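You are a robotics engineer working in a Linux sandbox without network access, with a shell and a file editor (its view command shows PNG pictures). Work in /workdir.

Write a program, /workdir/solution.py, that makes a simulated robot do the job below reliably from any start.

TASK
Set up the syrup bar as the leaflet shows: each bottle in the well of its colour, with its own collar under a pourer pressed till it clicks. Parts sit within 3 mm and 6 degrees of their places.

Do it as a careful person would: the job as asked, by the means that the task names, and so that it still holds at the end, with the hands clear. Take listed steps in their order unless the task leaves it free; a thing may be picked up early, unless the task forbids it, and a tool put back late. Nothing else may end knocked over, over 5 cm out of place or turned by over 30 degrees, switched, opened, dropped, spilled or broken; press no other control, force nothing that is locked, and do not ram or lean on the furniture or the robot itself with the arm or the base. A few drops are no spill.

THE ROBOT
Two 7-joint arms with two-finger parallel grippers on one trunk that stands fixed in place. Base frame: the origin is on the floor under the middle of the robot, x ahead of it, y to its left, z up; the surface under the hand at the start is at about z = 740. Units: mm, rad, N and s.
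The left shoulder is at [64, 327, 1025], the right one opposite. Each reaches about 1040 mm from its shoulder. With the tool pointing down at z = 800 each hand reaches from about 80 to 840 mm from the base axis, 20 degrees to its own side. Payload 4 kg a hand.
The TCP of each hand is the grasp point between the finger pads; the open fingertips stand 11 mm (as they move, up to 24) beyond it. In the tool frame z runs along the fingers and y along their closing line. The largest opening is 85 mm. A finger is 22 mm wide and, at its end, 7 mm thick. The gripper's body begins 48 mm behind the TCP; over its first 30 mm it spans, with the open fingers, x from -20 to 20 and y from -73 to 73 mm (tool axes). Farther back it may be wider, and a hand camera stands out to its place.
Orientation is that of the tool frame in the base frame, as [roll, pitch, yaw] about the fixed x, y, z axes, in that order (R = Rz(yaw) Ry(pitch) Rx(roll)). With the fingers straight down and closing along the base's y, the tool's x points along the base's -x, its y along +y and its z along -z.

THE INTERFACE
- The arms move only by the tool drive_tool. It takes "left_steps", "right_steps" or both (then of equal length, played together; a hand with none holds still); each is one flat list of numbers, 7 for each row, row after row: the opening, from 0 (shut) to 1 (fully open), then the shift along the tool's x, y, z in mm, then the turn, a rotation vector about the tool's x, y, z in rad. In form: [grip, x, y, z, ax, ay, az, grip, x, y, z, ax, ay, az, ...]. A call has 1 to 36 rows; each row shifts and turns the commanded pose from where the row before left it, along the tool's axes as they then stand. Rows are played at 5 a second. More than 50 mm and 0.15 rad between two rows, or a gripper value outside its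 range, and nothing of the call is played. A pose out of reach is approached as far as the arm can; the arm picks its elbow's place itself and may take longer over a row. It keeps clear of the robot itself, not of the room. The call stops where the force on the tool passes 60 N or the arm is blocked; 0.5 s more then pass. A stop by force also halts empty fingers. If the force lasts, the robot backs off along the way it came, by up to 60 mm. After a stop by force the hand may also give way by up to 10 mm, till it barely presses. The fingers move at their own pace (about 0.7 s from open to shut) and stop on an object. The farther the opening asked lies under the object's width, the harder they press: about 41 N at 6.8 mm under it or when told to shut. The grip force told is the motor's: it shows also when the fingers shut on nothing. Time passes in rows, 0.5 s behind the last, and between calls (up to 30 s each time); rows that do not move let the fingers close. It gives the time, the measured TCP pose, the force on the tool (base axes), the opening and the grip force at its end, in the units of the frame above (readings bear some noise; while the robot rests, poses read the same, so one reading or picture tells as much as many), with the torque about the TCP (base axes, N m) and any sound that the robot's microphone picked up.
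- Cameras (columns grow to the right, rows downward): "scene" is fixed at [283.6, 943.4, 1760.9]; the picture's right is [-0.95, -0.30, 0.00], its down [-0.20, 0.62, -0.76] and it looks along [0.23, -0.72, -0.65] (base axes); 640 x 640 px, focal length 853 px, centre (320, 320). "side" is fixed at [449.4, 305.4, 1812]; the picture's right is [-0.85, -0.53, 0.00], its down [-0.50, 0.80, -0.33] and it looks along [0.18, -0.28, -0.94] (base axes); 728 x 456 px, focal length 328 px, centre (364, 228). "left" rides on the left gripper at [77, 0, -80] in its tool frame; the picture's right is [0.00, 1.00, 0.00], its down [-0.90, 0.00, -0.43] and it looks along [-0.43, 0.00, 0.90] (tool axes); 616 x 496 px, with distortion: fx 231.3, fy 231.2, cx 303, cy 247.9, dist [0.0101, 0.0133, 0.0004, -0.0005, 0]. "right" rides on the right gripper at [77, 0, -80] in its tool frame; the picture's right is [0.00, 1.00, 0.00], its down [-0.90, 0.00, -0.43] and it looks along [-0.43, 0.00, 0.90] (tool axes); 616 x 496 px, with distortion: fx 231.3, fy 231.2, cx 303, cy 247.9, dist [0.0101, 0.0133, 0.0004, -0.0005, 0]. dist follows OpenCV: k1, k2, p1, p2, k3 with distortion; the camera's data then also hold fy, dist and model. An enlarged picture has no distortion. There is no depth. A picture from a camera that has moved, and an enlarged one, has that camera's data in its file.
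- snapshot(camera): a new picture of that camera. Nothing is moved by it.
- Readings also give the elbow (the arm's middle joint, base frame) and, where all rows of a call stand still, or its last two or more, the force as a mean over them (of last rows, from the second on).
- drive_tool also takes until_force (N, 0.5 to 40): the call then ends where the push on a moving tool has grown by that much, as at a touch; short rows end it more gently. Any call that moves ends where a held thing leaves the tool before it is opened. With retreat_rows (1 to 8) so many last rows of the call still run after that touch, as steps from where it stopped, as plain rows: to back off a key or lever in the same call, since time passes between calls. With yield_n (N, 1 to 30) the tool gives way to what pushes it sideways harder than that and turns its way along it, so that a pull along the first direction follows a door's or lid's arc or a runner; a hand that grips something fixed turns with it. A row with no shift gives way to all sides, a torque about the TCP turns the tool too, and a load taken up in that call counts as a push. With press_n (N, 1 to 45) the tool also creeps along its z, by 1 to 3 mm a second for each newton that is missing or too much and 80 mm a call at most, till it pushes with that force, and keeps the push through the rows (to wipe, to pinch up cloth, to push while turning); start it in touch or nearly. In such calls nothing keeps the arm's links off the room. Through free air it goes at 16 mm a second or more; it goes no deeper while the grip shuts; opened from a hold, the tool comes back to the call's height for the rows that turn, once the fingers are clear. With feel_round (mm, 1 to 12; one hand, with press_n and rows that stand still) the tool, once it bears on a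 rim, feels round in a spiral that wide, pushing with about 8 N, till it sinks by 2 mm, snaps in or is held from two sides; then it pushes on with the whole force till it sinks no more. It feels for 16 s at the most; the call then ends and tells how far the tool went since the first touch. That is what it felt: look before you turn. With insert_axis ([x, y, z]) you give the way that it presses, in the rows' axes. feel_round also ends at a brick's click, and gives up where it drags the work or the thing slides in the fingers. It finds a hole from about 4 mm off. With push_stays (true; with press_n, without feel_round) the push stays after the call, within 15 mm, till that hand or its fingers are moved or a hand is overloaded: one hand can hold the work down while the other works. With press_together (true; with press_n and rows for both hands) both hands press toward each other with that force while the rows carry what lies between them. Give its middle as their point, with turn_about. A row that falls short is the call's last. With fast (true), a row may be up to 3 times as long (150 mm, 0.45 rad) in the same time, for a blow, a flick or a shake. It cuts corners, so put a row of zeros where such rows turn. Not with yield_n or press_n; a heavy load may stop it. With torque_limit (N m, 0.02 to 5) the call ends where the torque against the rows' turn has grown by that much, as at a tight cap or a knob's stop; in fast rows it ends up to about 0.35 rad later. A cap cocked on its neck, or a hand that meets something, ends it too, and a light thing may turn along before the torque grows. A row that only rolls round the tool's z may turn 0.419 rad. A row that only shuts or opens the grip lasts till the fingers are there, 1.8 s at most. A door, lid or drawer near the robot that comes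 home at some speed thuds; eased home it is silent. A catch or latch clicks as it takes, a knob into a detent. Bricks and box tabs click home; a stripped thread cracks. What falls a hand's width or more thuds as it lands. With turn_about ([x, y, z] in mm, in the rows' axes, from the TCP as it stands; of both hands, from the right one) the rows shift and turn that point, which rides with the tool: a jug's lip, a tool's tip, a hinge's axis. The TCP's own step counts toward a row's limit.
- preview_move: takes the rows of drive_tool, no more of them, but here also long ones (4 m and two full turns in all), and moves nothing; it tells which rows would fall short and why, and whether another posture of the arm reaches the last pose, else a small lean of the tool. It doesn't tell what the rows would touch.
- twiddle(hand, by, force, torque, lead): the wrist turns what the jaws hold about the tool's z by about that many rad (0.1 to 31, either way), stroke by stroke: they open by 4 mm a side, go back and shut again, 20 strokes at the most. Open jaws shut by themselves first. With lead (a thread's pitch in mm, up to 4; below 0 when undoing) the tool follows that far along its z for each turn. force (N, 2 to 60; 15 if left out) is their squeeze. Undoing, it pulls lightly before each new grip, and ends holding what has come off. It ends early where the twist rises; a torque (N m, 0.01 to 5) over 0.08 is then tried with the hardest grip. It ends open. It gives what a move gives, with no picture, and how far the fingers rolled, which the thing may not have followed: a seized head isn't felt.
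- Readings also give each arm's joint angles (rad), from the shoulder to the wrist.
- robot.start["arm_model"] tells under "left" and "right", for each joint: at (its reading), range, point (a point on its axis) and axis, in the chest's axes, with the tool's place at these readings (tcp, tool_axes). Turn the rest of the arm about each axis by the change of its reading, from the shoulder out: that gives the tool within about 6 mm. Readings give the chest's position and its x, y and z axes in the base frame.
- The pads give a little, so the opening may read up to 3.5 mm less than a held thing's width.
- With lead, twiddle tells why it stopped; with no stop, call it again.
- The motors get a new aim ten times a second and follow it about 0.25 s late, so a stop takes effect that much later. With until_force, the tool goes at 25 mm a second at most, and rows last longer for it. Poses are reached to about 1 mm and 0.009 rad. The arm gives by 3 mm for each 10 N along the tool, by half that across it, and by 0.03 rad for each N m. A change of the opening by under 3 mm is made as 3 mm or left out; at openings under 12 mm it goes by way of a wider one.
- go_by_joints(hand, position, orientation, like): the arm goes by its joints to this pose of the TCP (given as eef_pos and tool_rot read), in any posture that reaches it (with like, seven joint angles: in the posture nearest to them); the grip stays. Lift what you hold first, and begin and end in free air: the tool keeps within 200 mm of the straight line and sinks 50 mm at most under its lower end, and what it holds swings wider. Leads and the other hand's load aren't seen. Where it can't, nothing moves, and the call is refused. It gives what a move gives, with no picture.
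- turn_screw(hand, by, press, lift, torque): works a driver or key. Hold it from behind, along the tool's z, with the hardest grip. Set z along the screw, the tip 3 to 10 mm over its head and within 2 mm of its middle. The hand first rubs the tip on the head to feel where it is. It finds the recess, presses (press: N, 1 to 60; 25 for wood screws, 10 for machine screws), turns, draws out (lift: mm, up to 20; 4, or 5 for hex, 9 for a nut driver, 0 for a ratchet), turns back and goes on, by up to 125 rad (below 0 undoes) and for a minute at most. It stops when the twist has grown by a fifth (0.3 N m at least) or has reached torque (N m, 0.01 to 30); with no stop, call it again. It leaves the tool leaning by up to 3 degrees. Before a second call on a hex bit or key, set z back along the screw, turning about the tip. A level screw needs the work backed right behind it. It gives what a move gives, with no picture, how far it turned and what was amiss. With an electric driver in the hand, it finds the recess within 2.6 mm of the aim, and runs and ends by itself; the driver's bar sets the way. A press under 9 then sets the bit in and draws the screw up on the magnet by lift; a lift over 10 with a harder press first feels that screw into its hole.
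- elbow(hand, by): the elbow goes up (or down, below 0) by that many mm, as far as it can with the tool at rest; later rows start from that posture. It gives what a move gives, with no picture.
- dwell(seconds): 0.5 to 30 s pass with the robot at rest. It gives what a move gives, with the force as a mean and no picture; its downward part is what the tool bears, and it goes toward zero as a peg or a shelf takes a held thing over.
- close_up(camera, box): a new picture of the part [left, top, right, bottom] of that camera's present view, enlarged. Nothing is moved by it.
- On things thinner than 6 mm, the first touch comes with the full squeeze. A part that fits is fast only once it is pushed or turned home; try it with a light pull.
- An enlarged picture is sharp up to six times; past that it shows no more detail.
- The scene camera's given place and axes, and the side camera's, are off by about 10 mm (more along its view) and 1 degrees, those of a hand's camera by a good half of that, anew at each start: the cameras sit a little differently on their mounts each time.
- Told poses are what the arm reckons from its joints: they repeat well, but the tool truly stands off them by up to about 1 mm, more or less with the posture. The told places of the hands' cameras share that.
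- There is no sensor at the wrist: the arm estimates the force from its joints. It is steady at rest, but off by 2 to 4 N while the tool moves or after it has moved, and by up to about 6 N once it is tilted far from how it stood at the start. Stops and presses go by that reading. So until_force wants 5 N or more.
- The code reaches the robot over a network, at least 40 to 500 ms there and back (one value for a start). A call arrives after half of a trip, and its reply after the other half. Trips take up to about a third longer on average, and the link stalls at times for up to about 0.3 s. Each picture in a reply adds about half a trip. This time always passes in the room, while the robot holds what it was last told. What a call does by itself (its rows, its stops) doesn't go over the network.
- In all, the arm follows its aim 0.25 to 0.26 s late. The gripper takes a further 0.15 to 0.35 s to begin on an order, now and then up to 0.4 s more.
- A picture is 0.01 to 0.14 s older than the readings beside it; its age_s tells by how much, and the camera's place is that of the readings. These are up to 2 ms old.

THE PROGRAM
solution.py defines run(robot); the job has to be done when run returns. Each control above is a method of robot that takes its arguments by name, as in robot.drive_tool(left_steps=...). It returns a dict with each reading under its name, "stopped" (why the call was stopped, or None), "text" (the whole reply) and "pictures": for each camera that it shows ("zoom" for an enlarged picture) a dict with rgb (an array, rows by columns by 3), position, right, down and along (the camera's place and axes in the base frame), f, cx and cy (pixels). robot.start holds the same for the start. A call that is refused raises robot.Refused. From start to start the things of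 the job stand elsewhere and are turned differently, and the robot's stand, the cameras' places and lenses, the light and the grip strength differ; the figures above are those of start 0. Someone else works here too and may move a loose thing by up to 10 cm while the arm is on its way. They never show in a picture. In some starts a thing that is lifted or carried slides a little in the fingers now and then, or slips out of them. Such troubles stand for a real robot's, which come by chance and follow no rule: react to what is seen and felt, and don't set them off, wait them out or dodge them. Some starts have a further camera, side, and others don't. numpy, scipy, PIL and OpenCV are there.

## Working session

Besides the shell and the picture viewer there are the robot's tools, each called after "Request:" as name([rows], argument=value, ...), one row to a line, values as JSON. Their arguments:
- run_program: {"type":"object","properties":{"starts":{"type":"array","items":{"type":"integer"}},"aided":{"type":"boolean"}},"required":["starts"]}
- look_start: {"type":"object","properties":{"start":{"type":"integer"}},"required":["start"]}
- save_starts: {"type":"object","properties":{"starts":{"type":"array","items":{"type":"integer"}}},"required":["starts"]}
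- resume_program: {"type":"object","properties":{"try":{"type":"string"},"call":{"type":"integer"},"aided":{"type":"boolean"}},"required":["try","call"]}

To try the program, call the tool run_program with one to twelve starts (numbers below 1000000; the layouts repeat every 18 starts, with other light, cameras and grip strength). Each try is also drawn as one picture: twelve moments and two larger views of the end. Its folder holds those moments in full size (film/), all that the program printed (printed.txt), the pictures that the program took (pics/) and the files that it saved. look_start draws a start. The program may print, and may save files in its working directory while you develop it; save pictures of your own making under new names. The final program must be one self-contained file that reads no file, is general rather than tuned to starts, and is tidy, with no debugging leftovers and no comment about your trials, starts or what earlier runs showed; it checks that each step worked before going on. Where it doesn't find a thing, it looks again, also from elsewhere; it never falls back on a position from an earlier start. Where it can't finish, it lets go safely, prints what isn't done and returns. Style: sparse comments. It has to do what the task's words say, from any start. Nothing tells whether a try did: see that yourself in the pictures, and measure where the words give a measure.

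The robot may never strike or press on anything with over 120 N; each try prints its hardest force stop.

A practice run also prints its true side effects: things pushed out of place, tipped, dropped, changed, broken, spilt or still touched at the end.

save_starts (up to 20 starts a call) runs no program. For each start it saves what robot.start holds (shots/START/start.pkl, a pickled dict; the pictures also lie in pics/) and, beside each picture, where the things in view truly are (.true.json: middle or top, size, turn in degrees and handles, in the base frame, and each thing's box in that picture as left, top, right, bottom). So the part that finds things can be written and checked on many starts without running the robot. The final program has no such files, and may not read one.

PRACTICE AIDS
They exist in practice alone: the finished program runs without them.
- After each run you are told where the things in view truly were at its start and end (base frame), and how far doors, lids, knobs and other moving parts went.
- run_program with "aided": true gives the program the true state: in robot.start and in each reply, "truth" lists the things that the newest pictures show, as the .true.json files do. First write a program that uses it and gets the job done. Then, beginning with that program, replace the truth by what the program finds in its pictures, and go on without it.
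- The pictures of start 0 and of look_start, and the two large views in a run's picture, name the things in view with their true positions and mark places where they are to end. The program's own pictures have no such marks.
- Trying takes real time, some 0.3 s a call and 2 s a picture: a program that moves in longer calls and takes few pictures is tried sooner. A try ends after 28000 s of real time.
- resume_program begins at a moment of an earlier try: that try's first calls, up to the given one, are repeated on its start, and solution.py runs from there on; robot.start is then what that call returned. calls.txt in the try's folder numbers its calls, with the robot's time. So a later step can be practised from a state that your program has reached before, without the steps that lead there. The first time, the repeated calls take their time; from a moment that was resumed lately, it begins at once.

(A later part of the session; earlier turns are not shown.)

Request:
run_program(starts=[0,1,2,3,4,5,6,7,8])

```text
start 0: the program ran to its end; ended at 69 s after 38 calls; force stops 0; side effects: none; picture: runs/006_start0/film.png
truly, at the start (base frame, mm): red syrup bottle middle [592.0, 401.0, 814.0], turned 172.0 degrees; red collar middle [406.0, -26.0, 746.0], turned -107.0 degrees; yellow syrup bottle middle [726.0, 210.0, 814.0], turned -117.0 degrees; yellow collar middle [513.0, 179.0, 746.0], turned -40.0 degrees; green syrup bottle middle [682.0, 332.0, 814.0], turned -12.0 degrees; green collar middle [544.0, 64.0, 746.0], turned 39.0 degrees; purple syrup bottle middle [598.0, 209.0, 814.0], turned -128.0 degrees; purple collar middle [428.0, -114.0, 746.0], turned 27.0 degrees; blue syrup bottle middle [485.0, 279.0, 814.0], turned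 131.0 degrees; blue collar middle [395.0, -188.0, 746.0], turned -6.0 degrees; white straw cup middle [382.0, -409.0, 800.0], turned 101.0 degrees; sign post middle [696.0, -419.0, 844.0], turned -99.0 degrees; sign post middle [761.0, -429.0, 844.0], turned -99.0 degrees; pink sign middle [595.0, -324.0, 765.0], turned 179.0 degrees; black pourer middle [526.0, -8.0, 756.0], turned -109.0 degrees; black pourer middle [797.0, 91.0, 756.0], turned -11.0 degrees
truly, at the end (base frame, mm): red syrup bottle middle [592.0, 401.0, 814.0], turned 172.0 degrees; red collar middle [406.0, -26.0, 746.0], turned -107.0 degrees; yellow syrup bottle middle [726.0, 210.0, 814.0], turned -117.0 degrees; yellow collar middle [513.0, 179.0, 746.0], turned -40.0 degrees; green syrup bottle middle [682.0, 332.0, 814.0], turned -12.0 degrees; green collar middle [544.0, 64.0, 746.0], turned 39.0 degrees; purple syrup bottle middle [598.0, 209.0, 814.0], turned -128.0 degrees; purple collar middle [428.0, -114.0, 746.0], turned 27.0 degrees; blue syrup bottle middle [485.0, 279.0, 814.0], turned 131.0 degrees; blue collar middle [395.0, -188.0, 746.0], turned -6.0 degrees; white straw cup middle [382.0, -409.0, 800.0], turned 101.0 degrees; sign post middle [696.0, -419.0, 844.0], turned -99.0 degrees; sign post middle [761.0, -429.0, 844.0], turned -99.0 degrees; pink sign middle [595.0, -324.0, 765.0], turned 179.0 degrees; black pourer middle [526.0, -8.0, 756.0], turned -109.0 degrees; black pourer middle [797.0, 91.0, 756.0], turned -11.0 degrees
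 []
10 left [ 720.   80. 1020.] -20 28 err [ 1.  -0.9  0.5] [ 0.    -0.001  0.003] None [0.463, 0.649, 0.194, 1.14, -0.159, 0.876, 0.087] F [0.1, 0.3, -0.9] gap 85.2 0.1 []
12 left [640.  60. 990.] -100 20 err [-0.5  0.3  0.1] [-0.003  0.002  0.003] None [0.155, 0.845, -0.3, 0.838, -0.124, 1.424, 1.412] F [1.3, 0.6, 1.4] gap 85.2 0.0 []
14 zoom left [680, -10, 775] 2.21 times; it has an f, cx and cy of its own
15 left [620.  10. 990.] 70 8 err [ 0.   0.  -0.3] [-0.001  0.001 -0.003] None [0.717, 0.955, 0.529, 0.571, -0.284, 1.686, -1.649] F [-0.6, 0.1, -1.2] gap 85.2 0.0 []
17 zoom left [680, -10, 775] 2.19 times; it has an f, cx and cy of its own
18 left [580.  10. 980.] -10 55 err [-0.5  0.2 -0.5] [-0.002 -0.002 -0.001] None [1.52, 0.674, 1.089, 2.023, 0.623, -0.134, -1.295] F [-0.7, 1.9, -2.1] gap 85.2 0.1 []
20 zoom left [680, -10, 775] 2.35 times; it has an f, cx and cy of its own
21 left [ 430.  480. 1130.] 20 10 err [ 0.5 -0.7  1.5] [-0.004  0.001  0.002] None [0.693, 0.113, 1.241, 1.552, -0.147, 1.382, 0.206] F [0.4, 0.3, -0.1] gap 85.2 0.1 []
23 right [ 690. -420. 1060.] -10 22 err [ 0.9  0.7 -0.4] [ 0.004 -0.002 -0.001] None [-0.094, 0.522, 0.077, 1.187, -0.04, 1.052, -0.005] F [0.5, 0.9, -0.4] gap 85.2 0.1 []
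25 right [ 450.  -90. 1060.] 25 12 err [-0.2  0.3 -0.1] [-0.005 -0.001  0.006] None [0.414, 0.222, -0.199, 1.588, 0.091, 1.133, -0.204] F [1.5, -1.6, 0.7] gap 85.2 0.0 []
27 right [ 720. -180. 1020.] 20 28 err [ 1.4  1.3 -0.5] [0.004 0.002 0.   ] None [0.11, 0.59, -0.138, 1.253, 0.007, 0.817, 0.141] F [-0.3, 0.6, 1.1] gap 85.2 0.1 []
29 right [ 640. -160.  990.] 100 20 err [-0.6 -0.6  0.8] [ 0.007  0.005 -0.003] None [-0.127, 0.836, -0.59, 0.935, 0.075, 1.426, 1.454] F [0.8, -0.8, 0.2] gap 85.2 0.1 []
31 zoom right [680, -90, 775] 2.22 times; it has an f, cx and cy of its own
32 right [ 620. -110.  990.] -70 8 err [-0.2  0.5 -1.3] [0.008 0.005 0.   ] None [0.576, 0.764, 0.309, 0.93, -0.066, 1.463, -1.566] F [0.1, -0.5, -1.1] gap 85.2 0.0 []
34 zoom right [680, -90, 775] 2.18 times; it has an f, cx and cy of its own
35 right [ 580. -110.  980.] 10 55 err [0.6 0.  1.3] [-0.001 -0.004  0.005] None [1.503, 0.759, 1.428, 2.213, 0.967, -0.534, -1.532] F [1.6, 0.7, 0.9] gap 85.2 0.0 []
37 zoom right [680, -90, 775] 2.36 times; it has an f, cx and cy of its own
38 right [ 430. -480. 1130.] -20 10 err [0.2 0.2 1. ] [-0.003  0.003 -0.003] None [0.087, 0.066, 0.524, 1.541, -0.045, 1.367, 0.093] F [1.6, 0.4, 1.0] gap 85.2 0.1 []
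real 51.89955115318298

start 1: the program ran to its end; ended at 80 s after 38 calls; force stops 0; side effects: none; picture: runs/006_start1/film.png
truly, at the start (base frame, mm): red syrup bottle middle [622.0, 385.0, 814.0], turned 89.0 degrees; red collar middle [447.0, 285.0, 746.0], turned 167.0 degrees; yellow syrup bottle middle [852.0, 491.0, 814.0], turned -145.0 degrees; yellow collar middle [497.0, -261.0, 746.0], turned 158.0 degrees; green syrup bottle middle [755.0, 385.0, 814.0], turned 108.0 degrees; green collar middle [719.0, 499.0, 746.0], turned 10.0 degrees; purple syrup bottle middle [493.0, 428.0, 814.0], turned 92.0 degrees; purple collar middle [824.0, 165.0, 746.0], turned -26.0 degrees; blue syrup bottle middle [530.0, 325.0, 814.0], turned -138.0 degrees; blue collar middle [393.0, 129.0, 746.0], turned -162.0 degrees; white straw cup middle [541.0, -85.0, 800.0], turned -101.0 degrees; sign post middle [703.0, -364.0, 844.0], turned -100.0 degrees; sign post middle [768.0, -375.0, 844.0], turned -100.0 degrees; pink sign middle [795.0, -148.0, 765.0], turned -99.0 degrees; black pourer middle [778.0, 84.0, 756.0], turned -135.0 degrees; black pourer middle [555.0, 12.0, 756.0], turned -137.0 degrees
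truly, at the end (base frame, mm): red syrup bottle middle [622.0, 385.0, 814.0], turned 89.0 degrees; red collar middle [447.0, 285.0, 746.0], turned 167.0 degrees; yellow syrup bottle middle [852.0, 491.0, 814.0], turned -145.0 degrees; yellow collar middle [497.0, -261.0, 746.0], turned 158.0 degrees; green syrup bottle middle [755.0, 385.0, 814.0], turned 108.0 degrees; green collar middle [719.0, 499.0, 746.0], turned 10.0 degrees; purple syrup bottle middle [493.0, 428.0, 814.0], turned 92.0 degrees; purple collar middle [824.0, 165.0, 746.0], turned -26.0 degrees; blue syrup bottle middle [530.0, 325.0, 814.0], turned -138.0 degrees; blue collar middle [393.0, 129.0, 746.0], turned -162.0 degrees; white straw cup middle [541.0, -85.0, 800.0], turned -101.0 degrees; sign post middle [703.0, -364.0, 844.0], turned -100.0 degrees; sign post middle [768.0, -375.0, 844.0], turned -100.0 degrees; pink sign middle [795.0, -148.0, 765.0], turned -99.0 degrees; black pourer middle [778.0, 84.0, 756.0], turned -135.0 degrees; black pourer middle [555.0, 12.0, 756.0], turned -137.0 degrees
left [ 720.   80. 1020.] -20 28 err [0.3 0.2 0.4] [-0.003 -0.004  0.004] None [0.278, 0.658, -0.168, 1.127, 0.152, 0.88, -0.099] F [-0.2, 0.5, -0.6] gap 85.3 0.0 []
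12 left [640.  60. 990.] -100 20 err [ 0.  -0.4 -0.4] [ 0.001 -0.    -0.   ] None [0.045, 0.897, -0.648, 0.833, 0.159, 1.419, 1.269] F [1.4, 1.2, 1.0] gap 85.3 0.1 []
14 zoom left [680, -10, 775] 2.21 times; it has an f, cx and cy of its own
15 left [620.  10. 990.] 70 8 err [ 0.1 -0.4  0.3] [-0.005 -0.002  0.002] None [0.639, 0.934, 0.218, 0.571, -0.037, 1.665, -1.73] F [0.8, 1.2, -0.3] gap 85.3 0.1 []
17 zoom left [680, -10, 775] 2.19 times; it has an f, cx and cy of its own
18 left [580.  10. 980.] -10 55 err [-0.6 -0.6 -0.5] [ 0.002 -0.005  0.001] None [1.627, 0.846, 1.354, 2.019, 1.236, -0.335, -2.005] F [0.8, 1.7, -0.6] gap 85.3 0.1 []
20 zoom left [680, -10, 775] 2.35 times; it has an f, cx and cy of its own
21 left [ 430.  480. 1130.] 20 10 err [-1.   0.4 -0.2] [-0.006  0.005 -0.002] None [0.829, 0.374, 1.744, 1.562, 2.674, -1.492, -2.592] F [-0.4, 0.6, 0.1] gap 85.3 0.1 []
23 right [ 690. -420. 1060.] -10 22 err [ 0.  -0.2  0.3] [-0.     0.     0.004] None [-0.098, 0.518, 0.07, 1.19, -0.03, 1.051, -0.017] F [0.9, 0.6, 0.7] gap 85.3 0.1 []
25 right [ 450.  -90. 1060.] 25 12 err [-1.8 -0.5  0.2] [ 0.001  0.006 -0.002] None [0.398, 0.213, -0.215, 1.6, 0.089, 1.122, -0.195] F [0.4, 0.6, 0.0] gap 85.3 0.0 []
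27 right [ 720. -180. 1020.] 20 28 err [ 0.9 -0.5  0.2] [ 0.001 -0.004 -0.002] None [0.103, 0.59, -0.147, 1.251, 0.019, 0.826, 0.136] F [0.0, 0.4, 0.4] gap 85.3 0.0 []
29 right [ 640. -160.  990.] 100 20 err [-0.5  1.1 -0.6] [-0.002 -0.     0.   ] None [-0.127, 0.834, -0.597, 0.948, 0.084, 1.412, 1.443] F [-0.3, 0.3, -2.8] gap 85.3 0.0 []
31 zoom right [680, -90, 775] 2.21 times; it has an f, cx and cy of its own
32 right [ 620. -110.  990.] -70 8 err [ 0.  -0.1  0.4] [ 0.004 -0.001 -0.002] None [0.565, 0.766, 0.297, 0.92, -0.065, 1.475, -1.562] F [0.3, 0.1, 0.2] gap 85.3 0.1 []
34 zoom right [680, -90, 775] 2.19 times; it has an f, cx and cy of its own
35 right [ 580. -110.  980.] 10 55 err [ 0.4 -0.3  0. ] [-0.009 -0.003  0.   ] None [1.492, 0.726, 1.382, 2.215, 0.915, -0.49, -1.463] F [3.5, -0.1, 2.1] gap 85.3 0.0 []
37 zoom right [680, -90, 775] 2.35 times; it has an f, cx and cy of its own
38 right [ 430. -480. 1130.] -20 10 err [ 1.  -1.6 -0.3] [ 0.009 -0.001 -0.002] None [-0.042, 0.073, 0.4, 1.534, -0.054, 1.368, 0.099] F [-0.2, 0.0, -0.3] gap 85.3 0.1 []
real 56.537144899368286

start 2: the program ran to its end; ended at 81 s after 38 calls; force stops 0; side effects: none; picture: runs/006_start2/film.png
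truly, at the start (base frame, mm): red syrup bottle middle [766.0, 213.0, 814.0], turned 96.0 degrees; red collar middle [828.0, 121.0, 746.0], turned -92.0 degrees; yellow syrup bottle middle [553.0, -4.0, 814.0], turned 59.0 degrees; yellow collar middle [802.0, -68.0, 746.0], turned 177.0 degrees; green syrup bottle middle [660.0, 406.0, 814.0], turned -41.0 degrees; green collar middle [702.0, 319.0, 746.0], turned -56.0 degrees; purple syrup bottle middle [902.0, 254.0, 814.0], turned 22.0 degrees; purple collar middle [505.0, 180.0, 746.0], turned 30.0 degrees; blue syrup bottle middle [548.0, 292.0, 814.0], turned -106.0 degrees; blue collar middle [400.0, -201.0, 746.0], turned 83.0 degrees; white straw cup middle [418.0, -457.0, 800.0], turned 7.0 degrees; sign post middle [633.0, -462.0, 844.0], turned -79.0 degrees; sign post middle [698.0, -449.0, 844.0], turned -79.0 degrees; pink sign middle [782.0, -336.0, 765.0], turned 16.0 degrees; black pourer middle [487.0, -158.0, 756.0], turned 25.0 degrees; black pourer middle [402.0, -30.0, 756.0], turned -43.0 degrees
truly, at the end (base frame, mm): red syrup bottle middle [766.0, 213.0, 814.0], turned 96.0 degrees; red collar middle [828.0, 121.0, 746.0], turned -92.0 degrees; yellow syrup bottle middle [553.0, -4.0, 814.0], turned 59.0 degrees; yellow collar middle [802.0, -68.0, 746.0], turned 177.0 degrees; green syrup bottle middle [660.0, 406.0, 814.0], turned -41.0 degrees; green collar middle [702.0, 319.0, 746.0], turned -56.0 degrees; purple syrup bottle middle [902.0, 254.0, 814.0], turned 22.0 degrees; purple collar middle [505.0, 180.0, 746.0], turned 30.0 degrees; blue syrup bottle middle [548.0, 292.0, 814.0], turned -106.0 degrees; blue collar middle [400.0, -201.0, 746.0], turned 83.0 degrees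; white straw cup middle [418.0, -457.0, 800.0], turned 7.0 degrees; sign post middle [633.0, -462.0, 844.0], turned -79.0 degrees; sign post middle [698.0, -449.0, 844.0], turned -79.0 degrees; pink sign middle [782.0, -336.0, 765.0], turned 16.0 degrees; black pourer middle [487.0, -158.0, 756.0], turned 25.0 degrees; black pourer middle [402.0, -30.0, 756.0], turned -43.0 degrees

10 left [ 720.   80. 1020.] -20 28 err [ 1.4  0.  -0.1] [ 0.    -0.004 -0.   ] None [0.255, 0.665, -0.216, 1.124, 0.201, 0.883, -0.134] F [1.9, -0.4, 0.5] gap 85.1 0.0 []
12 left [640.  60. 990.] -100 20 err [-0.7  0.1  0.8] [0.005 0.002 0.003] None [0.017, 0.908, -0.73, 0.843, 0.223, 1.415, 1.241] F [0.7, 1.5, 0.1] gap 85.1 0.0 []
14 zoom left [680, -10, 775] 2.22 times; it has an f, cx and cy of its own
15 left [620.  10. 990.] 70 8 err [ 0.  -0.4 -0.6] [-0.001  0.002  0.004] None [0.621, 0.941, 0.148, 0.559, 0.019, 1.674, -1.749] F [0.3, 1.0, -1.5] gap 85.1 0.2 []
17 zoom left [680, -10, 775] 2.18 times; it has an f, cx and cy of its own
18 left [580.  10. 980.] -10 55 err [ 0.   0.5 -0.9] [ 0.005 -0.006 -0.007] None [1.21, 0.504, 0.572, 2.005, 1.993, 0.269, -2.545] F [1.9, 1.4, 1.0] gap 85.1 0.0 []
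20 zoom left [680, -10, 775] 2.35 times; it has an f, cx and cy of its own
21 left [ 430.  480. 1130.] 20 10 err [ 1.9 -0.4  0.5] [-0.006  0.001  0.002] None [-0.246, 0.073, 0.166, 1.529, -0.03, 1.365, 0.068] F [1.0, 0.6, 0.8] gap 85.1 0.1 []
23 right [ 690. -420. 1060.] -10 22 err [-0.2 -0.7  0.1] [-0.002  0.     0.001] None [-0.087, 0.518, 0.089, 1.19, -0.04, 1.051, -0.007] F [-1.9, -0.6, 0.1] gap 85.1 0.1 []
25 right [ 450.  -90. 1060.] 25 12 err [-0.4  0.1  0.8] [-0.003  0.004 -0.002] None [0.415, 0.216, -0.195, 1.592, 0.089, 1.127, -0.195] F [-1.4, -0.4, 0.2] gap 85.1 0.0 []
27 right [ 720. -180. 1020.] 20 28 err [ 0.5 -1.4 -1.1] [0.001 0.    0.004] None [0.11, 0.586, -0.131, 1.26, 0.002, 0.815, 0.141] F [-1.3, 0.1, 0.0] gap 85.1 0.0 []
29 right [ 640. -160.  990.] 100 20 err [-0.5  1.   0.6] [-0.001  0.004 -0.002] None [-0.126, 0.831, -0.585, 0.946, 0.07, 1.414, 1.452] F [-0.3, -0.7, -0.3] gap 85.1 0.1 []
31 zoom right [680, -90, 775] 2.22 times; it has an f, cx and cy of its own
32 right [ 620. -110.  990.] -70 8 err [-0.6 -0.2 -1.3] [-0.006  0.006  0.002] None [0.574, 0.775, 0.312, 0.913, -0.07, 1.484, -1.564] F [-0.7, 0.9, -0.2] gap 85.1 0.1 []
34 zoom right [680, -90, 775] 2.18 times; it has an f, cx and cy of its own
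35 right [ 580. -110.  980.] 10 55 err [0.6 0.  0.3] [ 0.006  0.002 -0.002] None [1.484, 0.724, 1.382, 2.222, 0.901, -0.515, -1.44] F [-1.9, 1.3, 0.6] gap 85.1 0.0 []
37 zoom right [680, -90, 775] 2.35 times; it has an f, cx and cy of its own
38 right [ 430. -480. 1130.] -20 10 err [-0.8 -0.4 -0.7] [ 0.006 -0.001  0.006] None [0.07, 0.068, 0.52, 1.543, -0.059, 1.367, 0.099] F [-0.2, 1.0, -0.5] gap 85.1 0.1 []
real 59.158852100372314

start 3: the program ran to its end; ended at 83 s after 38 calls; force stops 0; side effects: none; picture: runs/006_start3/film.png
truly, at the start (base frame, mm): red syrup bottle middle [575.0, 104.0, 814.0], turned -91.0 degrees; red collar middle [794.0, 108.0, 746.0], turned 78.0 degrees; yellow syrup bottle middle [450.0, 144.0, 814.0], turned -159.0 degrees; yellow collar middle [571.0, -226.0, 746.0], turned 27.0 degrees; green syrup bottle middle [589.0, 350.0, 814.0], turned -93.0 degrees; green collar middle [497.0, 243.0, 746.0], turned -26.0 degrees; purple syrup bottle middle [355.0, -126.0, 814.0], turned 167.0 degrees; purple collar middle [509.0, -308.0, 746.0], turned 177.0 degrees; blue syrup bottle middle [900.0, 122.0, 814.0], turned 60.0 degrees; blue collar middle [493.0, -117.0, 746.0], turned -18.0 degrees; white straw cup middle [857.0, -467.0, 800.0], turned 85.0 degrees; sign post middle [639.0, -518.0, 844.0], turned -116.0 degrees; sign post middle [699.0, -546.0, 844.0], turned -116.0 degrees; pink sign middle [650.0, -445.0, 765.0], turned 0.0 degrees; black pourer middle [477.0, 77.0, 756.0], turned -178.0 degrees; black pourer middle [595.0, -398.0, 756.0], turned 177.0 degrees
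truly, at the end (base frame, mm): red syrup bottle middle [575.0, 104.0, 814.0], turned -91.0 degrees; red collar middle [794.0, 108.0, 746.0], turned 78.0 degrees; yellow syrup bottle middle [450.0, 144.0, 814.0], turned -159.0 degrees; yellow collar middle [571.0, -226.0, 746.0], turned 27.0 degrees; green syrup bottle middle [589.0, 350.0, 814.0], turned -93.0 degrees; green collar middle [497.0, 243.0, 746.0], turned -26.0 degrees; purple syrup bottle middle [355.0, -126.0, 814.0], turned 167.0 degrees; purple collar middle [509.0, -308.0, 746.0], turned 177.0 degrees; blue syrup bottle middle [900.0, 122.0, 814.0], turned 60.0 degrees; blue collar middle [493.0, -117.0, 746.0], turned -18.0 degrees; white straw cup middle [857.0, -467.0, 800.0], turned 85.0 degrees; sign post middle [639.0, -518.0, 844.0], turned -116.0 degrees; sign post middle [699.0, -546.0, 844.0], turned -116.0 degrees; pink sign middle [650.0, -445.0, 765.0], turned 0.0 degrees; black pourer middle [477.0, 77.0, 756.0], turned -178.0 degrees; black pourer middle [595.0, -398.0, 756.0], turned 177.0 degrees
   80. 1020.] -20 28 err [ 1.3  0.5 -1.5] [-0.006 -0.004 -0.   ] None [0.304, 0.656, -0.108, 1.133, 0.094, 0.871, -0.066] F [-0.8, 0.2, -2.2] gap 85.2 0.0 []
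12 left [640.  60. 990.] -100 20 err [-0.3 -0.9 -0.4] [ 0.001 -0.    -0.001] None [0.063, 0.885, -0.59, 0.834, 0.112, 1.415, 1.29] F [1.6, 0.9, -2.0] gap 85.2 0.1 []
14 zoom left [680, -10, 775] 2.21 times; it has an f, cx and cy of its own
15 left [620.  10. 990.] 70 8 err [-0.4  0.7 -0.4] [ 0.006  0.003 -0.002] None [0.649, 0.946, 0.265, 0.552, -0.075, 1.686, -1.721] F [1.2, -0.5, -2.0] gap 85.2 0.0 []
17 zoom left [680, -10, 775] 2.19 times; it has an f, cx and cy of its own
18 left [580.  10. 980.] -10 55 err [-0.5 -0.6  0.1] [-0.001  0.003 -0.   ] None [1.604, 0.792, 1.281, 2.026, 1.103, -0.265, -1.847] F [-1.4, 0.7, -2.6] gap 85.2 0.0 []
20 zoom left [680, -10, 775] 2.35 times; it has an f, cx and cy of its own
21 left [ 430.  480. 1130.] 20 10 err [0.2 0.7 0.2] [-0.004 -0.001  0.001] None [-0.002, 0.07, 0.436, 1.538, -0.051, 1.367, 0.096] F [1.2, 1.2, -1.8] gap 85.2 0.1 []
23 right [ 690. -420. 1060.] -10 22 err [0.6 0.2 1.6] [-0.     0.004 -0.003] None [-0.188, 0.522, -0.091, 1.185, 0.077, 1.049, -0.079] F [0.6, 0.0, -1.9] gap 85.2 0.1 []
25 right [ 450.  -90. 1060.] 25 12 err [-0.1  0.5  0.6] [-0.003 -0.     0.005] None [0.286, 0.234, -0.361, 1.583, 0.138, 1.136, -0.244] F [0.3, -1.9, -1.4] gap 85.2 0.1 []
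27 right [ 720. -180. 1020.] 20 28 err [ 1.2  0.9 -0.6] [ 0.006 -0.002 -0.004] None [0.019, 0.607, -0.302, 1.246, 0.147, 0.829, 0.054] F [-1.0, -1.0, -0.4] gap 85.2 0.0 []
29 right [ 640. -160.  990.] 100 20 err [-0.5  0.8  0. ] [-0.002 -0.     0.003] None [-0.176, 0.866, -0.745, 0.944, 0.201, 1.421, 1.375] F [-0.2, -0.2, -0.3] gap 85.2 0.0 []
31 zoom right [680, -90, 775] 2.21 times; it has an f, cx and cy of its own
32 right [ 620. -110.  990.] -70 8 err [ 0.4  0.1 -0.2] [ 0.001 -0.002  0.003] None [0.503, 0.764, 0.148, 0.909, 0.035, 1.478, -1.625] F [-0.5, 0.4, 0.4] gap 85.2 0.0 []
34 zoom right [680, -90, 775] 2.19 times; it has an f, cx and cy of its own
35 right [ 580. -110.  980.] 10 55 err [-0.4 -0.5 -0.1] [0.001 0.001 0.002] None [0.78, 0.361, 0.262, 2.203, 2.487, 0.398, -2.815] F [1.4, -0.3, -3.4] gap 85.2 0.1 []
37 zoom right [680, -90, 775] 2.35 times; it has an f, cx and cy of its own
38 right [ 430. -480. 1130.] -20 10 err [ 1.7 -0.9  0.8] [ 0.004  0.    -0.   ] None [0.806, 0.382, 1.728, 1.546, 2.669, -1.504, -2.59] F [-1.0, 0.7, -0.6] gap 85.2 0.1 []
real 54.880143880844116

start 4: the program ran to its end; ended at 69 s after 38 calls; force stops 0; side effects: none; picture: runs/006_start4/film.png
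truly, at the start (base frame, mm): red syrup bottle middle [801.0, 293.0, 814.0], turned -99.0 degrees; red collar middle [404.0, 91.0, 746.0], turned -132.0 degrees; yellow syrup bottle middle [671.0, 321.0, 814.0], turned 4.0 degrees; yellow collar middle [439.0, -162.0, 746.0], turned -100.0 degrees; green syrup bottle middle [505.0, 129.0, 814.0], turned 10.0 degrees; green collar middle [430.0, -5.0, 746.0], turned 66.0 degrees; purple syrup bottle middle [784.0, 116.0, 814.0], turned 46.0 degrees; purple collar middle [566.0, -97.0, 746.0], turned -40.0 degrees; blue syrup bottle middle [588.0, 246.0, 814.0], turned -54.0 degrees; blue collar middle [567.0, 33.0, 746.0], turned 140.0 degrees; white straw cup middle [812.0, -179.0, 800.0], turned -117.0 degrees; sign post middle [615.0, -449.0, 844.0], turned -106.0 degrees; sign post middle [679.0, -468.0, 844.0], turned -106.0 degrees; pink sign middle [724.0, -338.0, 765.0], turned -176.0 degrees; black pourer middle [494.0, 53.0, 756.0], turned 6.0 degrees; black pourer middle [577.0, 161.0, 756.0], turned -95.0 degrees
truly, at the end (base frame, mm): red syrup bottle middle [801.0, 293.0, 814.0], turned -99.0 degrees; red collar middle [404.0, 91.0, 746.0], turned -132.0 degrees; yellow syrup bottle middle [671.0, 321.0, 814.0], turned 4.0 degrees; yellow collar middle [439.0, -162.0, 746.0], turned -100.0 degrees; green syrup bottle middle [505.0, 129.0, 814.0], turned 10.0 degrees; green collar middle [430.0, -5.0, 746.0], turned 66.0 degrees; purple syrup bottle middle [784.0, 116.0, 814.0], turned 46.0 degrees; purple collar middle [566.0, -97.0, 746.0], turned -40.0 degrees; blue syrup bottle middle [588.0, 246.0, 814.0], turned -54.0 degrees; blue collar middle [567.0, 33.0, 746.0], turned 140.0 degrees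; white straw cup middle [812.0, -179.0, 800.0], turned -117.0 degrees; sign post middle [615.0, -449.0, 844.0], turned -106.0 degrees; sign post middle [679.0, -468.0, 844.0], turned -106.0 degrees; pink sign middle [724.0, -338.0, 765.0], turned -176.0 degrees; black pourer middle [494.0, 53.0, 756.0], turned 6.0 degrees; black pourer middle [577.0, 161.0, 756.0], turned -95.0 degrees
.0 []
10 left [ 720.   80. 1020.] -20 28 err [ 1.1 -0.4 -1.2] [-0.002 -0.002  0.002] None [0.258, 0.665, -0.206, 1.127, 0.187, 0.878, -0.122] F [-0.7, 2.0, 0.9] gap 85.0 0.1 []
12 left [640.  60. 990.] -100 20 err [-0.7  0.3  0.2] [-0.001  0.004 -0.   ] None [0.024, 0.911, -0.714, 0.831, 0.209, 1.426, 1.246] F [0.3, 0.9, 0.8] gap 85.0 0.1 []
14 zoom left [680, -10, 775] 2.22 times; it has an f, cx and cy of its own
15 left [620.  10. 990.] 70 8 err [0.3 0.2 0.4] [-0.001  0.005 -0.   ] None [0.625, 0.942, 0.164, 0.55, 0.009, 1.682, -1.747] F [1.3, 1.7, -0.3] gap 85.0 0.1 []
17 zoom left [680, -10, 775] 2.19 times; it has an f, cx and cy of its own
18 left [580.  10. 980.] -10 55 err [-0.3  0.2 -0.4] [0.001 0.    0.002] None [1.56, 0.721, 1.171, 2.021, 0.909, -0.176, -1.609] F [0.1, 2.9, -0.9] gap 85.0 0.1 []
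20 zoom left [680, -10, 775] 2.35 times; it has an f, cx and cy of its own
21 left [ 430.  480. 1130.] 20 10 err [-0.6 -1.1 -0.5] [-0.007  0.002 -0.005] None [0.171, 0.066, 0.621, 1.548, -0.063, 1.365, 0.101] F [0.3, 0.9, -0.6] gap 85.0 0.1 []
23 right [ 690. -420. 1060.] -10 22 err [-0.1 -0.9  1.1] [0.    0.002 0.009] None [-0.215, 0.525, -0.134, 1.183, 0.105, 1.052, -0.105] F [0.8, -0.4, 0.6] gap 85.0 0.1 []
25 right [ 450.  -90. 1060.] 25 12 err [-1.4 -0.9  0. ] [ 0.002  0.001 -0.004] None [0.244, 0.234, -0.407, 1.59, 0.143, 1.133, -0.239] F [-0.1, 0.8, 0.5] gap 85.0 0.1 []
27 right [ 720. -180. 1020.] 20 28 err [ 0.2 -0.8  0.8] [-0.002 -0.004  0.   ] None [0.002, 0.607, -0.339, 1.248, 0.188, 0.833, 0.021] F [0.3, 0.0, 0.4] gap 85.0 0.0 []
29 right [ 640. -160.  990.] 100 20 err [-0.3  0.4 -0.4] [-0.003  0.005 -0.001] None [-0.194, 0.876, -0.787, 0.949, 0.232, 1.419, 1.361] F [1.0, 1.1, -0.8] gap 85.0 0.0 []
31 zoom right [680, -90, 775] 2.22 times; it has an f, cx and cy of its own
32 right [ 620. -110.  990.] -70 8 err [ 0.5  0.4 -0.1] [0.004 0.005 0.   ] None [0.48, 0.763, 0.082, 0.913, 0.089, 1.475, -1.651] F [1.3, 0.0, 0.9] gap 85.0 0.1 []
34 zoom right [680, -90, 775] 2.19 times; it has an f, cx and cy of its own
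35 right [ 580. -110.  980.] 10 55 err [ 0.3 -0.5  0.4] [ 0.002 -0.005 -0.004] None [0.738, 0.356, 0.209, 2.194, 2.431, 0.394, -2.745] F [-0.6, -0.6, 1.4] gap 85.0 0.1 []
37 zoom right [680, -90, 775] 2.35 times; it has an f, cx and cy of its own
38 right [ 430. -480. 1130.] -20 10 err [-2.3  0.1 -1.1] [0.001 0.001 0.002] None [0.836, 0.375, 1.749, 1.566, 2.679, -1.491, -2.594] F [1.3, 1.7, 0.8] gap 85.0 0.0 []
real 51.936689615249634

start 5: the program ran to its end; ended at 69 s after 38 calls; force stops 0; side effects: none; picture: runs/006_start5/film.png
truly, at the start (base frame, mm): red syrup bottle middle [678.0, 412.0, 814.0], turned 84.0 degrees; red collar middle [526.0, 187.0, 746.0], turned 127.0 degrees; yellow syrup bottle middle [681.0, 493.0, 814.0], turned 16.0 degrees; yellow collar middle [867.0, -161.0, 746.0], turned -97.0 degrees; green syrup bottle middle [763.0, 363.0, 814.0], turned 77.0 degrees; green collar middle [438.0, -25.0, 746.0], turned -11.0 degrees; purple syrup bottle middle [652.0, 310.0, 814.0], turned 79.0 degrees; purple collar middle [460.0, 331.0, 746.0], turned -109.0 degrees; blue syrup bottle middle [427.0, 185.0, 814.0], turned 116.0 degrees; blue collar middle [787.0, -116.0, 746.0], turned 40.0 degrees; white straw cup middle [424.0, -146.0, 800.0], turned -132.0 degrees; sign post middle [605.0, -363.0, 844.0], turned -62.0 degrees; sign post middle [663.0, -331.0, 844.0], turned -62.0 degrees; pink sign middle [750.0, -256.0, 765.0], turned -178.0 degrees; black pourer middle [777.0, 237.0, 756.0], turned -177.0 degrees; black pourer middle [811.0, 168.0, 756.0], turned 173.0 degrees
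truly, at the end (base frame, mm): red syrup bottle middle [678.0, 412.0, 814.0], turned 84.0 degrees; red collar middle [526.0, 187.0, 746.0], turned 127.0 degrees; yellow syrup bottle middle [681.0, 493.0, 814.0], turned 16.0 degrees; yellow collar middle [867.0, -161.0, 746.0], turned -97.0 degrees; green syrup bottle middle [763.0, 363.0, 814.0], turned 77.0 degrees; green collar middle [438.0, -25.0, 746.0], turned -11.0 degrees; purple syrup bottle middle [652.0, 310.0, 814.0], turned 79.0 degrees; purple collar middle [460.0, 331.0, 746.0], turned -109.0 degrees; blue syrup bottle middle [427.0, 185.0, 814.0], turned 116.0 degrees; blue collar middle [787.0, -116.0, 746.0], turned 40.0 degrees; white straw cup middle [424.0, -146.0, 800.0], turned -132.0 degrees; sign post middle [605.0, -363.0, 844.0], turned -62.0 degrees; sign post middle [663.0, -331.0, 844.0], turned -62.0 degrees; pink sign middle [750.0, -256.0, 765.0], turned -178.0 degrees; black pourer middle [777.0, 237.0, 756.0], turned -177.0 degrees; black pourer middle [811.0, 168.0, 756.0], turned 173.0 degrees
t [ 720.   80. 1020.] -20 28 err [ 0.9 -0.8 -0.5] [-0.008 -0.002 -0.   ] None [0.391, 0.649, 0.059, 1.136, -0.054, 0.871, 0.023] F [-0.6, -0.7, 0.3] gap 85.1 0.0 []
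12 left [640.  60. 990.] -100 20 err [-0.8  0.5 -0.1] [ 0.005 -0.    -0.003] None [0.112, 0.852, -0.426, 0.852, -0.023, 1.403, 1.356] F [-1.1, 0.3, 1.4] gap 85.1 0.0 []
14 zoom left [680, -10, 775] 2.21 times; it has an f, cx and cy of its own
15 left [620.  10. 990.] 70 8 err [0.1 0.3 0.7] [0.005 0.005 0.006] None [0.681, 0.953, 0.396, 0.546, -0.178, 1.696, -1.679] F [-0.4, 0.1, 0.2] gap 85.1 0.0 []
17 zoom left [680, -10, 775] 2.19 times; it has an f, cx and cy of its own
18 left [580.  10. 980.] -10 55 err [-0.4 -0.4 -0.2] [-0.002  0.003  0.001] None [1.548, 0.703, 1.141, 2.025, 0.771, -0.162, -1.463] F [-0.4, 0.3, -1.4] gap 85.1 0.0 []
20 zoom left [680, -10, 775] 2.35 times; it has an f, cx and cy of its own
21 left [ 430.  480. 1130.] 20 10 err [-1.4 -0.4 -0.8] [-0.006 -0.001 -0.005] None [0.325, 0.07, 0.796, 1.553, -0.079, 1.368, 0.12] F [-0.4, -0.7, 0.3] gap 85.1 0.0 []
23 right [ 690. -420. 1060.] -10 22 err [-0.3 -1.  -0.1] [-0.002  0.     0.005] None [-0.075, 0.518, 0.113, 1.192, -0.056, 1.051, 0.0] F [0.0, -0.7, -1.5] gap 85.1 0.2 []
25 right [ 450.  -90. 1060.] 25 12 err [-1.7 -0.2  0.1] [ 0.001  0.001 -0.006] None [0.429, 0.216, -0.175, 1.593, 0.077, 1.129, -0.182] F [-0.1, -0.3, -1.0] gap 85.1 0.1 []
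27 right [ 720. -180. 1020.] 20 28 err [ 0.6 -1.5 -0.1] [0.001 0.    0.002] None [0.119, 0.585, -0.115, 1.257, -0.01, 0.819, 0.154] F [0.8, 1.4, -0.1] gap 85.1 0.0 []
29 right [ 640. -160.  990.] 100 20 err [0.1 0.8 0.3] [ 0.001 -0.    -0.002] None [-0.117, 0.827, -0.565, 0.944, 0.061, 1.415, 1.457] F [0.2, 1.0, -0.1] gap 85.1 0.0 []
31 zoom right [680, -90, 775] 2.21 times; it has an f, cx and cy of its own
32 right [ 620. -110.  990.] -70 8 err [-0.1  0.4 -0.5] [-0.002 -0.002  0.   ] None [0.574, 0.771, 0.323, 0.915, -0.086, 1.482, -1.553] F [0.1, 0.4, -1.4] gap 85.1 0.1 []
34 zoom right [680, -90, 775] 2.19 times; it has an f, cx and cy of its own
35 right [ 580. -110.  980.] 10 55 err [-0.1 -0.2  0.2] [-0.004  0.002  0.   ] None [1.494, 0.733, 1.389, 2.222, 0.902, -0.506, -1.454] F [0.6, 1.3, -0.6] gap 85.1 0.0 []
37 zoom right [680, -90, 775] 2.35 times; it has an f, cx and cy of its own
38 right [ 430. -480. 1130.] -20 10 err [ 0.5 -0.4  0.1] [ 0.002  0.    -0.005] None [0.07, 0.07, 0.513, 1.539, -0.054, 1.367, 0.103] F [-0.2, 1.8, -1.2] gap 85.1 0.0 []
real 52.659146785736084

start 6: the program ran to its end; ended at 75 s after 38 calls; force stops 0; side effects: none; picture: runs/006_start6/film.png
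truly, at the start (base frame, mm): red syrup bottle middle [729.0, 435.0, 814.0], turned 85.0 degrees; red collar middle [565.0, -198.0, 746.0], turned -50.0 degrees; yellow syrup bottle middle [814.0, 243.0, 814.0], turned -136.0 degrees; yellow collar middle [841.0, 53.0, 746.0], turned -149.0 degrees; green syrup bottle middle [529.0, 278.0, 814.0], turned -96.0 degrees; green collar middle [542.0, -63.0, 746.0], turned -119.0 degrees; purple syrup bottle middle [661.0, 266.0, 814.0], turned -125.0 degrees; purple collar middle [821.0, -7.0, 746.0], turned 172.0 degrees; blue syrup bottle middle [537.0, 196.0, 814.0], turned -106.0 degrees; blue collar middle [813.0, -179.0, 746.0], turned 63.0 degrees; white straw cup middle [377.0, 51.0, 800.0], turned -39.0 degrees; sign post middle [547.0, -461.0, 844.0], turned -92.0 degrees; sign post middle [613.0, -463.0, 844.0], turned -92.0 degrees; pink sign middle [684.0, -375.0, 765.0], turned 3.0 degrees; black pourer middle [762.0, 337.0, 756.0], turned 4.0 degrees; black pourer middle [539.0, 33.0, 756.0], turned 6.0 degrees
truly, at the end (base frame, mm): red syrup bottle middle [729.0, 435.0, 814.0], turned 85.0 degrees; red collar middle [565.0, -198.0, 746.0], turned -50.0 degrees; yellow syrup bottle middle [814.0, 243.0, 814.0], turned -136.0 degrees; yellow collar middle [841.0, 53.0, 746.0], turned -149.0 degrees; green syrup bottle middle [529.0, 278.0, 814.0], turned -96.0 degrees; green collar middle [542.0, -63.0, 746.0], turned -119.0 degrees; purple syrup bottle middle [661.0, 266.0, 814.0], turned -125.0 degrees; purple collar middle [821.0, -7.0, 746.0], turned 172.0 degrees; blue syrup bottle middle [537.0, 196.0, 814.0], turned -106.0 degrees; blue collar middle [813.0, -179.0, 746.0], turned 63.0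 degrees; white straw cup middle [377.0, 51.0, 800.0], turned -39.0 degrees; sign post middle [547.0, -461.0, 844.0], turned -92.0 degrees; sign post middle [613.0, -463.0, 844.0], turned -92.0 degrees; pink sign middle [684.0, -375.0, 765.0], turned 3.0 degrees; black pourer middle [762.0, 337.0, 756.0], turned 4.0 degrees; black pourer middle [539.0, 33.0, 756.0], turned 6.0 degrees
0.   80. 1020.] -20 28 err [ 0.4  0.1 -1. ] [-0.005  0.001  0.002] None [0.229, 0.665, -0.262, 1.136, 0.232, 0.874, -0.15] F [-0.3, -0.6, -0.5] gap 85.3 0.1 []
12 left [640.  60. 990.] -100 20 err [ 0.4 -0.5  0.7] [-0.005 -0.    -0.001] None [0.026, 0.92, -0.731, 0.815, 0.23, 1.438, 1.236] F [-1.1, -0.5, -1.7] gap 85.3 0.1 []
14 zoom left [680, -10, 775] 2.22 times; it has an f, cx and cy of its own
15 left [620.  10. 990.] 70 8 err [-0.4 -0.1 -0.3] [-0.006  0.005 -0.003] None [0.618, 0.93, 0.119, 0.576, 0.047, 1.66, -1.766] F [0.7, -1.9, -0.5] gap 85.3 0.0 []
17 zoom left [680, -10, 775] 2.19 times; it has an f, cx and cy of its own
18 left [580.  10. 980.] -10 55 err [-0.4 -0.2  0.3] [-0.004 -0.002 -0.003] None [1.279, 0.522, 0.679, 2.012, 2.119, 0.22, -2.686] F [0.9, -1.2, -0.9] gap 85.3 0.1 []
20 zoom left [680, -10, 775] 2.36 times; it has an f, cx and cy of its own
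21 left [ 430.  480. 1130.] 20 10 err [-0.6  0.   0.5] [-0.004  0.003  0.002] None [0.824, 0.398, 1.768, 1.559, 2.651, -1.51, -2.564] F [0.5, -0.4, -0.5] gap 85.3 0.2 []
23 right [ 690. -420. 1060.] -10 22 err [ 0.1  1.2 -1.4] [ 0.006 -0.001 -0.006] None [-0.094, 0.52, 0.08, 1.19, -0.044, 1.051, 0.002] F [-1.2, -0.4, 0.6] gap 85.3 0.1 []
25 right [ 450.  -90. 1060.] 25 12 err [ 1.6  1.2 -0.3] [-0.003 -0.003  0.005] None [0.417, 0.227, -0.192, 1.581, 0.087, 1.136, -0.199] F [0.3, -1.1, 1.3] gap 85.3 0.0 []
27 right [ 720. -180. 1020.] 20 28 err [ 0.8 -1.2  0.6] [0.003 0.    0.001] None [0.108, 0.586, -0.133, 1.255, 0.005, 0.822, 0.143] F [-1.2, -1.1, 0.7] gap 85.3 0.1 []
29 right [ 640. -160.  990.] 100 20 err [-0.2  0.8  0.1] [-0.    -0.005 -0.001] None [-0.12, 0.831, -0.581, 0.942, 0.077, 1.417, 1.447] F [-0.8, -1.4, 2.5] gap 85.3 0.1 []
31 zoom right [680, -90, 775] 2.21 times; it has an f, cx and cy of its own
32 right [ 620. -110.  990.] -70 8 err [-0.6  0.6 -0.6] [-0.001 -0.001  0.001] None [0.571, 0.77, 0.309, 0.918, -0.073, 1.478, -1.562] F [-2.4, -0.4, 1.2] gap 85.3 0.1 []
34 zoom right [680, -90, 775] 2.19 times; it has an f, cx and cy of its own
35 right [ 580. -110.  980.] 10 55 err [-0.4 -0.5  0.8] [ 0.001  0.    -0.003] None [1.489, 0.719, 1.381, 2.222, 0.899, -0.503, -1.436] F [-1.6, 0.8, 1.0] gap 85.3 0.1 []
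37 zoom right [680, -90, 775] 2.35 times; it has an f, cx and cy of its own
38 right [ 430. -480. 1130.] -20 10 err [-0.8 -0.3 -1.4] [ 0.009 -0.002 -0.   ] None [-0.017, 0.068, 0.426, 1.543, -0.054, 1.365, 0.098] F [-1.4, 1.7, 0.7] gap 85.3 0.0 []
real 54.12315130233765

start 7: the program ran to its end; ended at 69 s after 38 calls; force stops 0; side effects: none; picture: runs/006_start7/film.png
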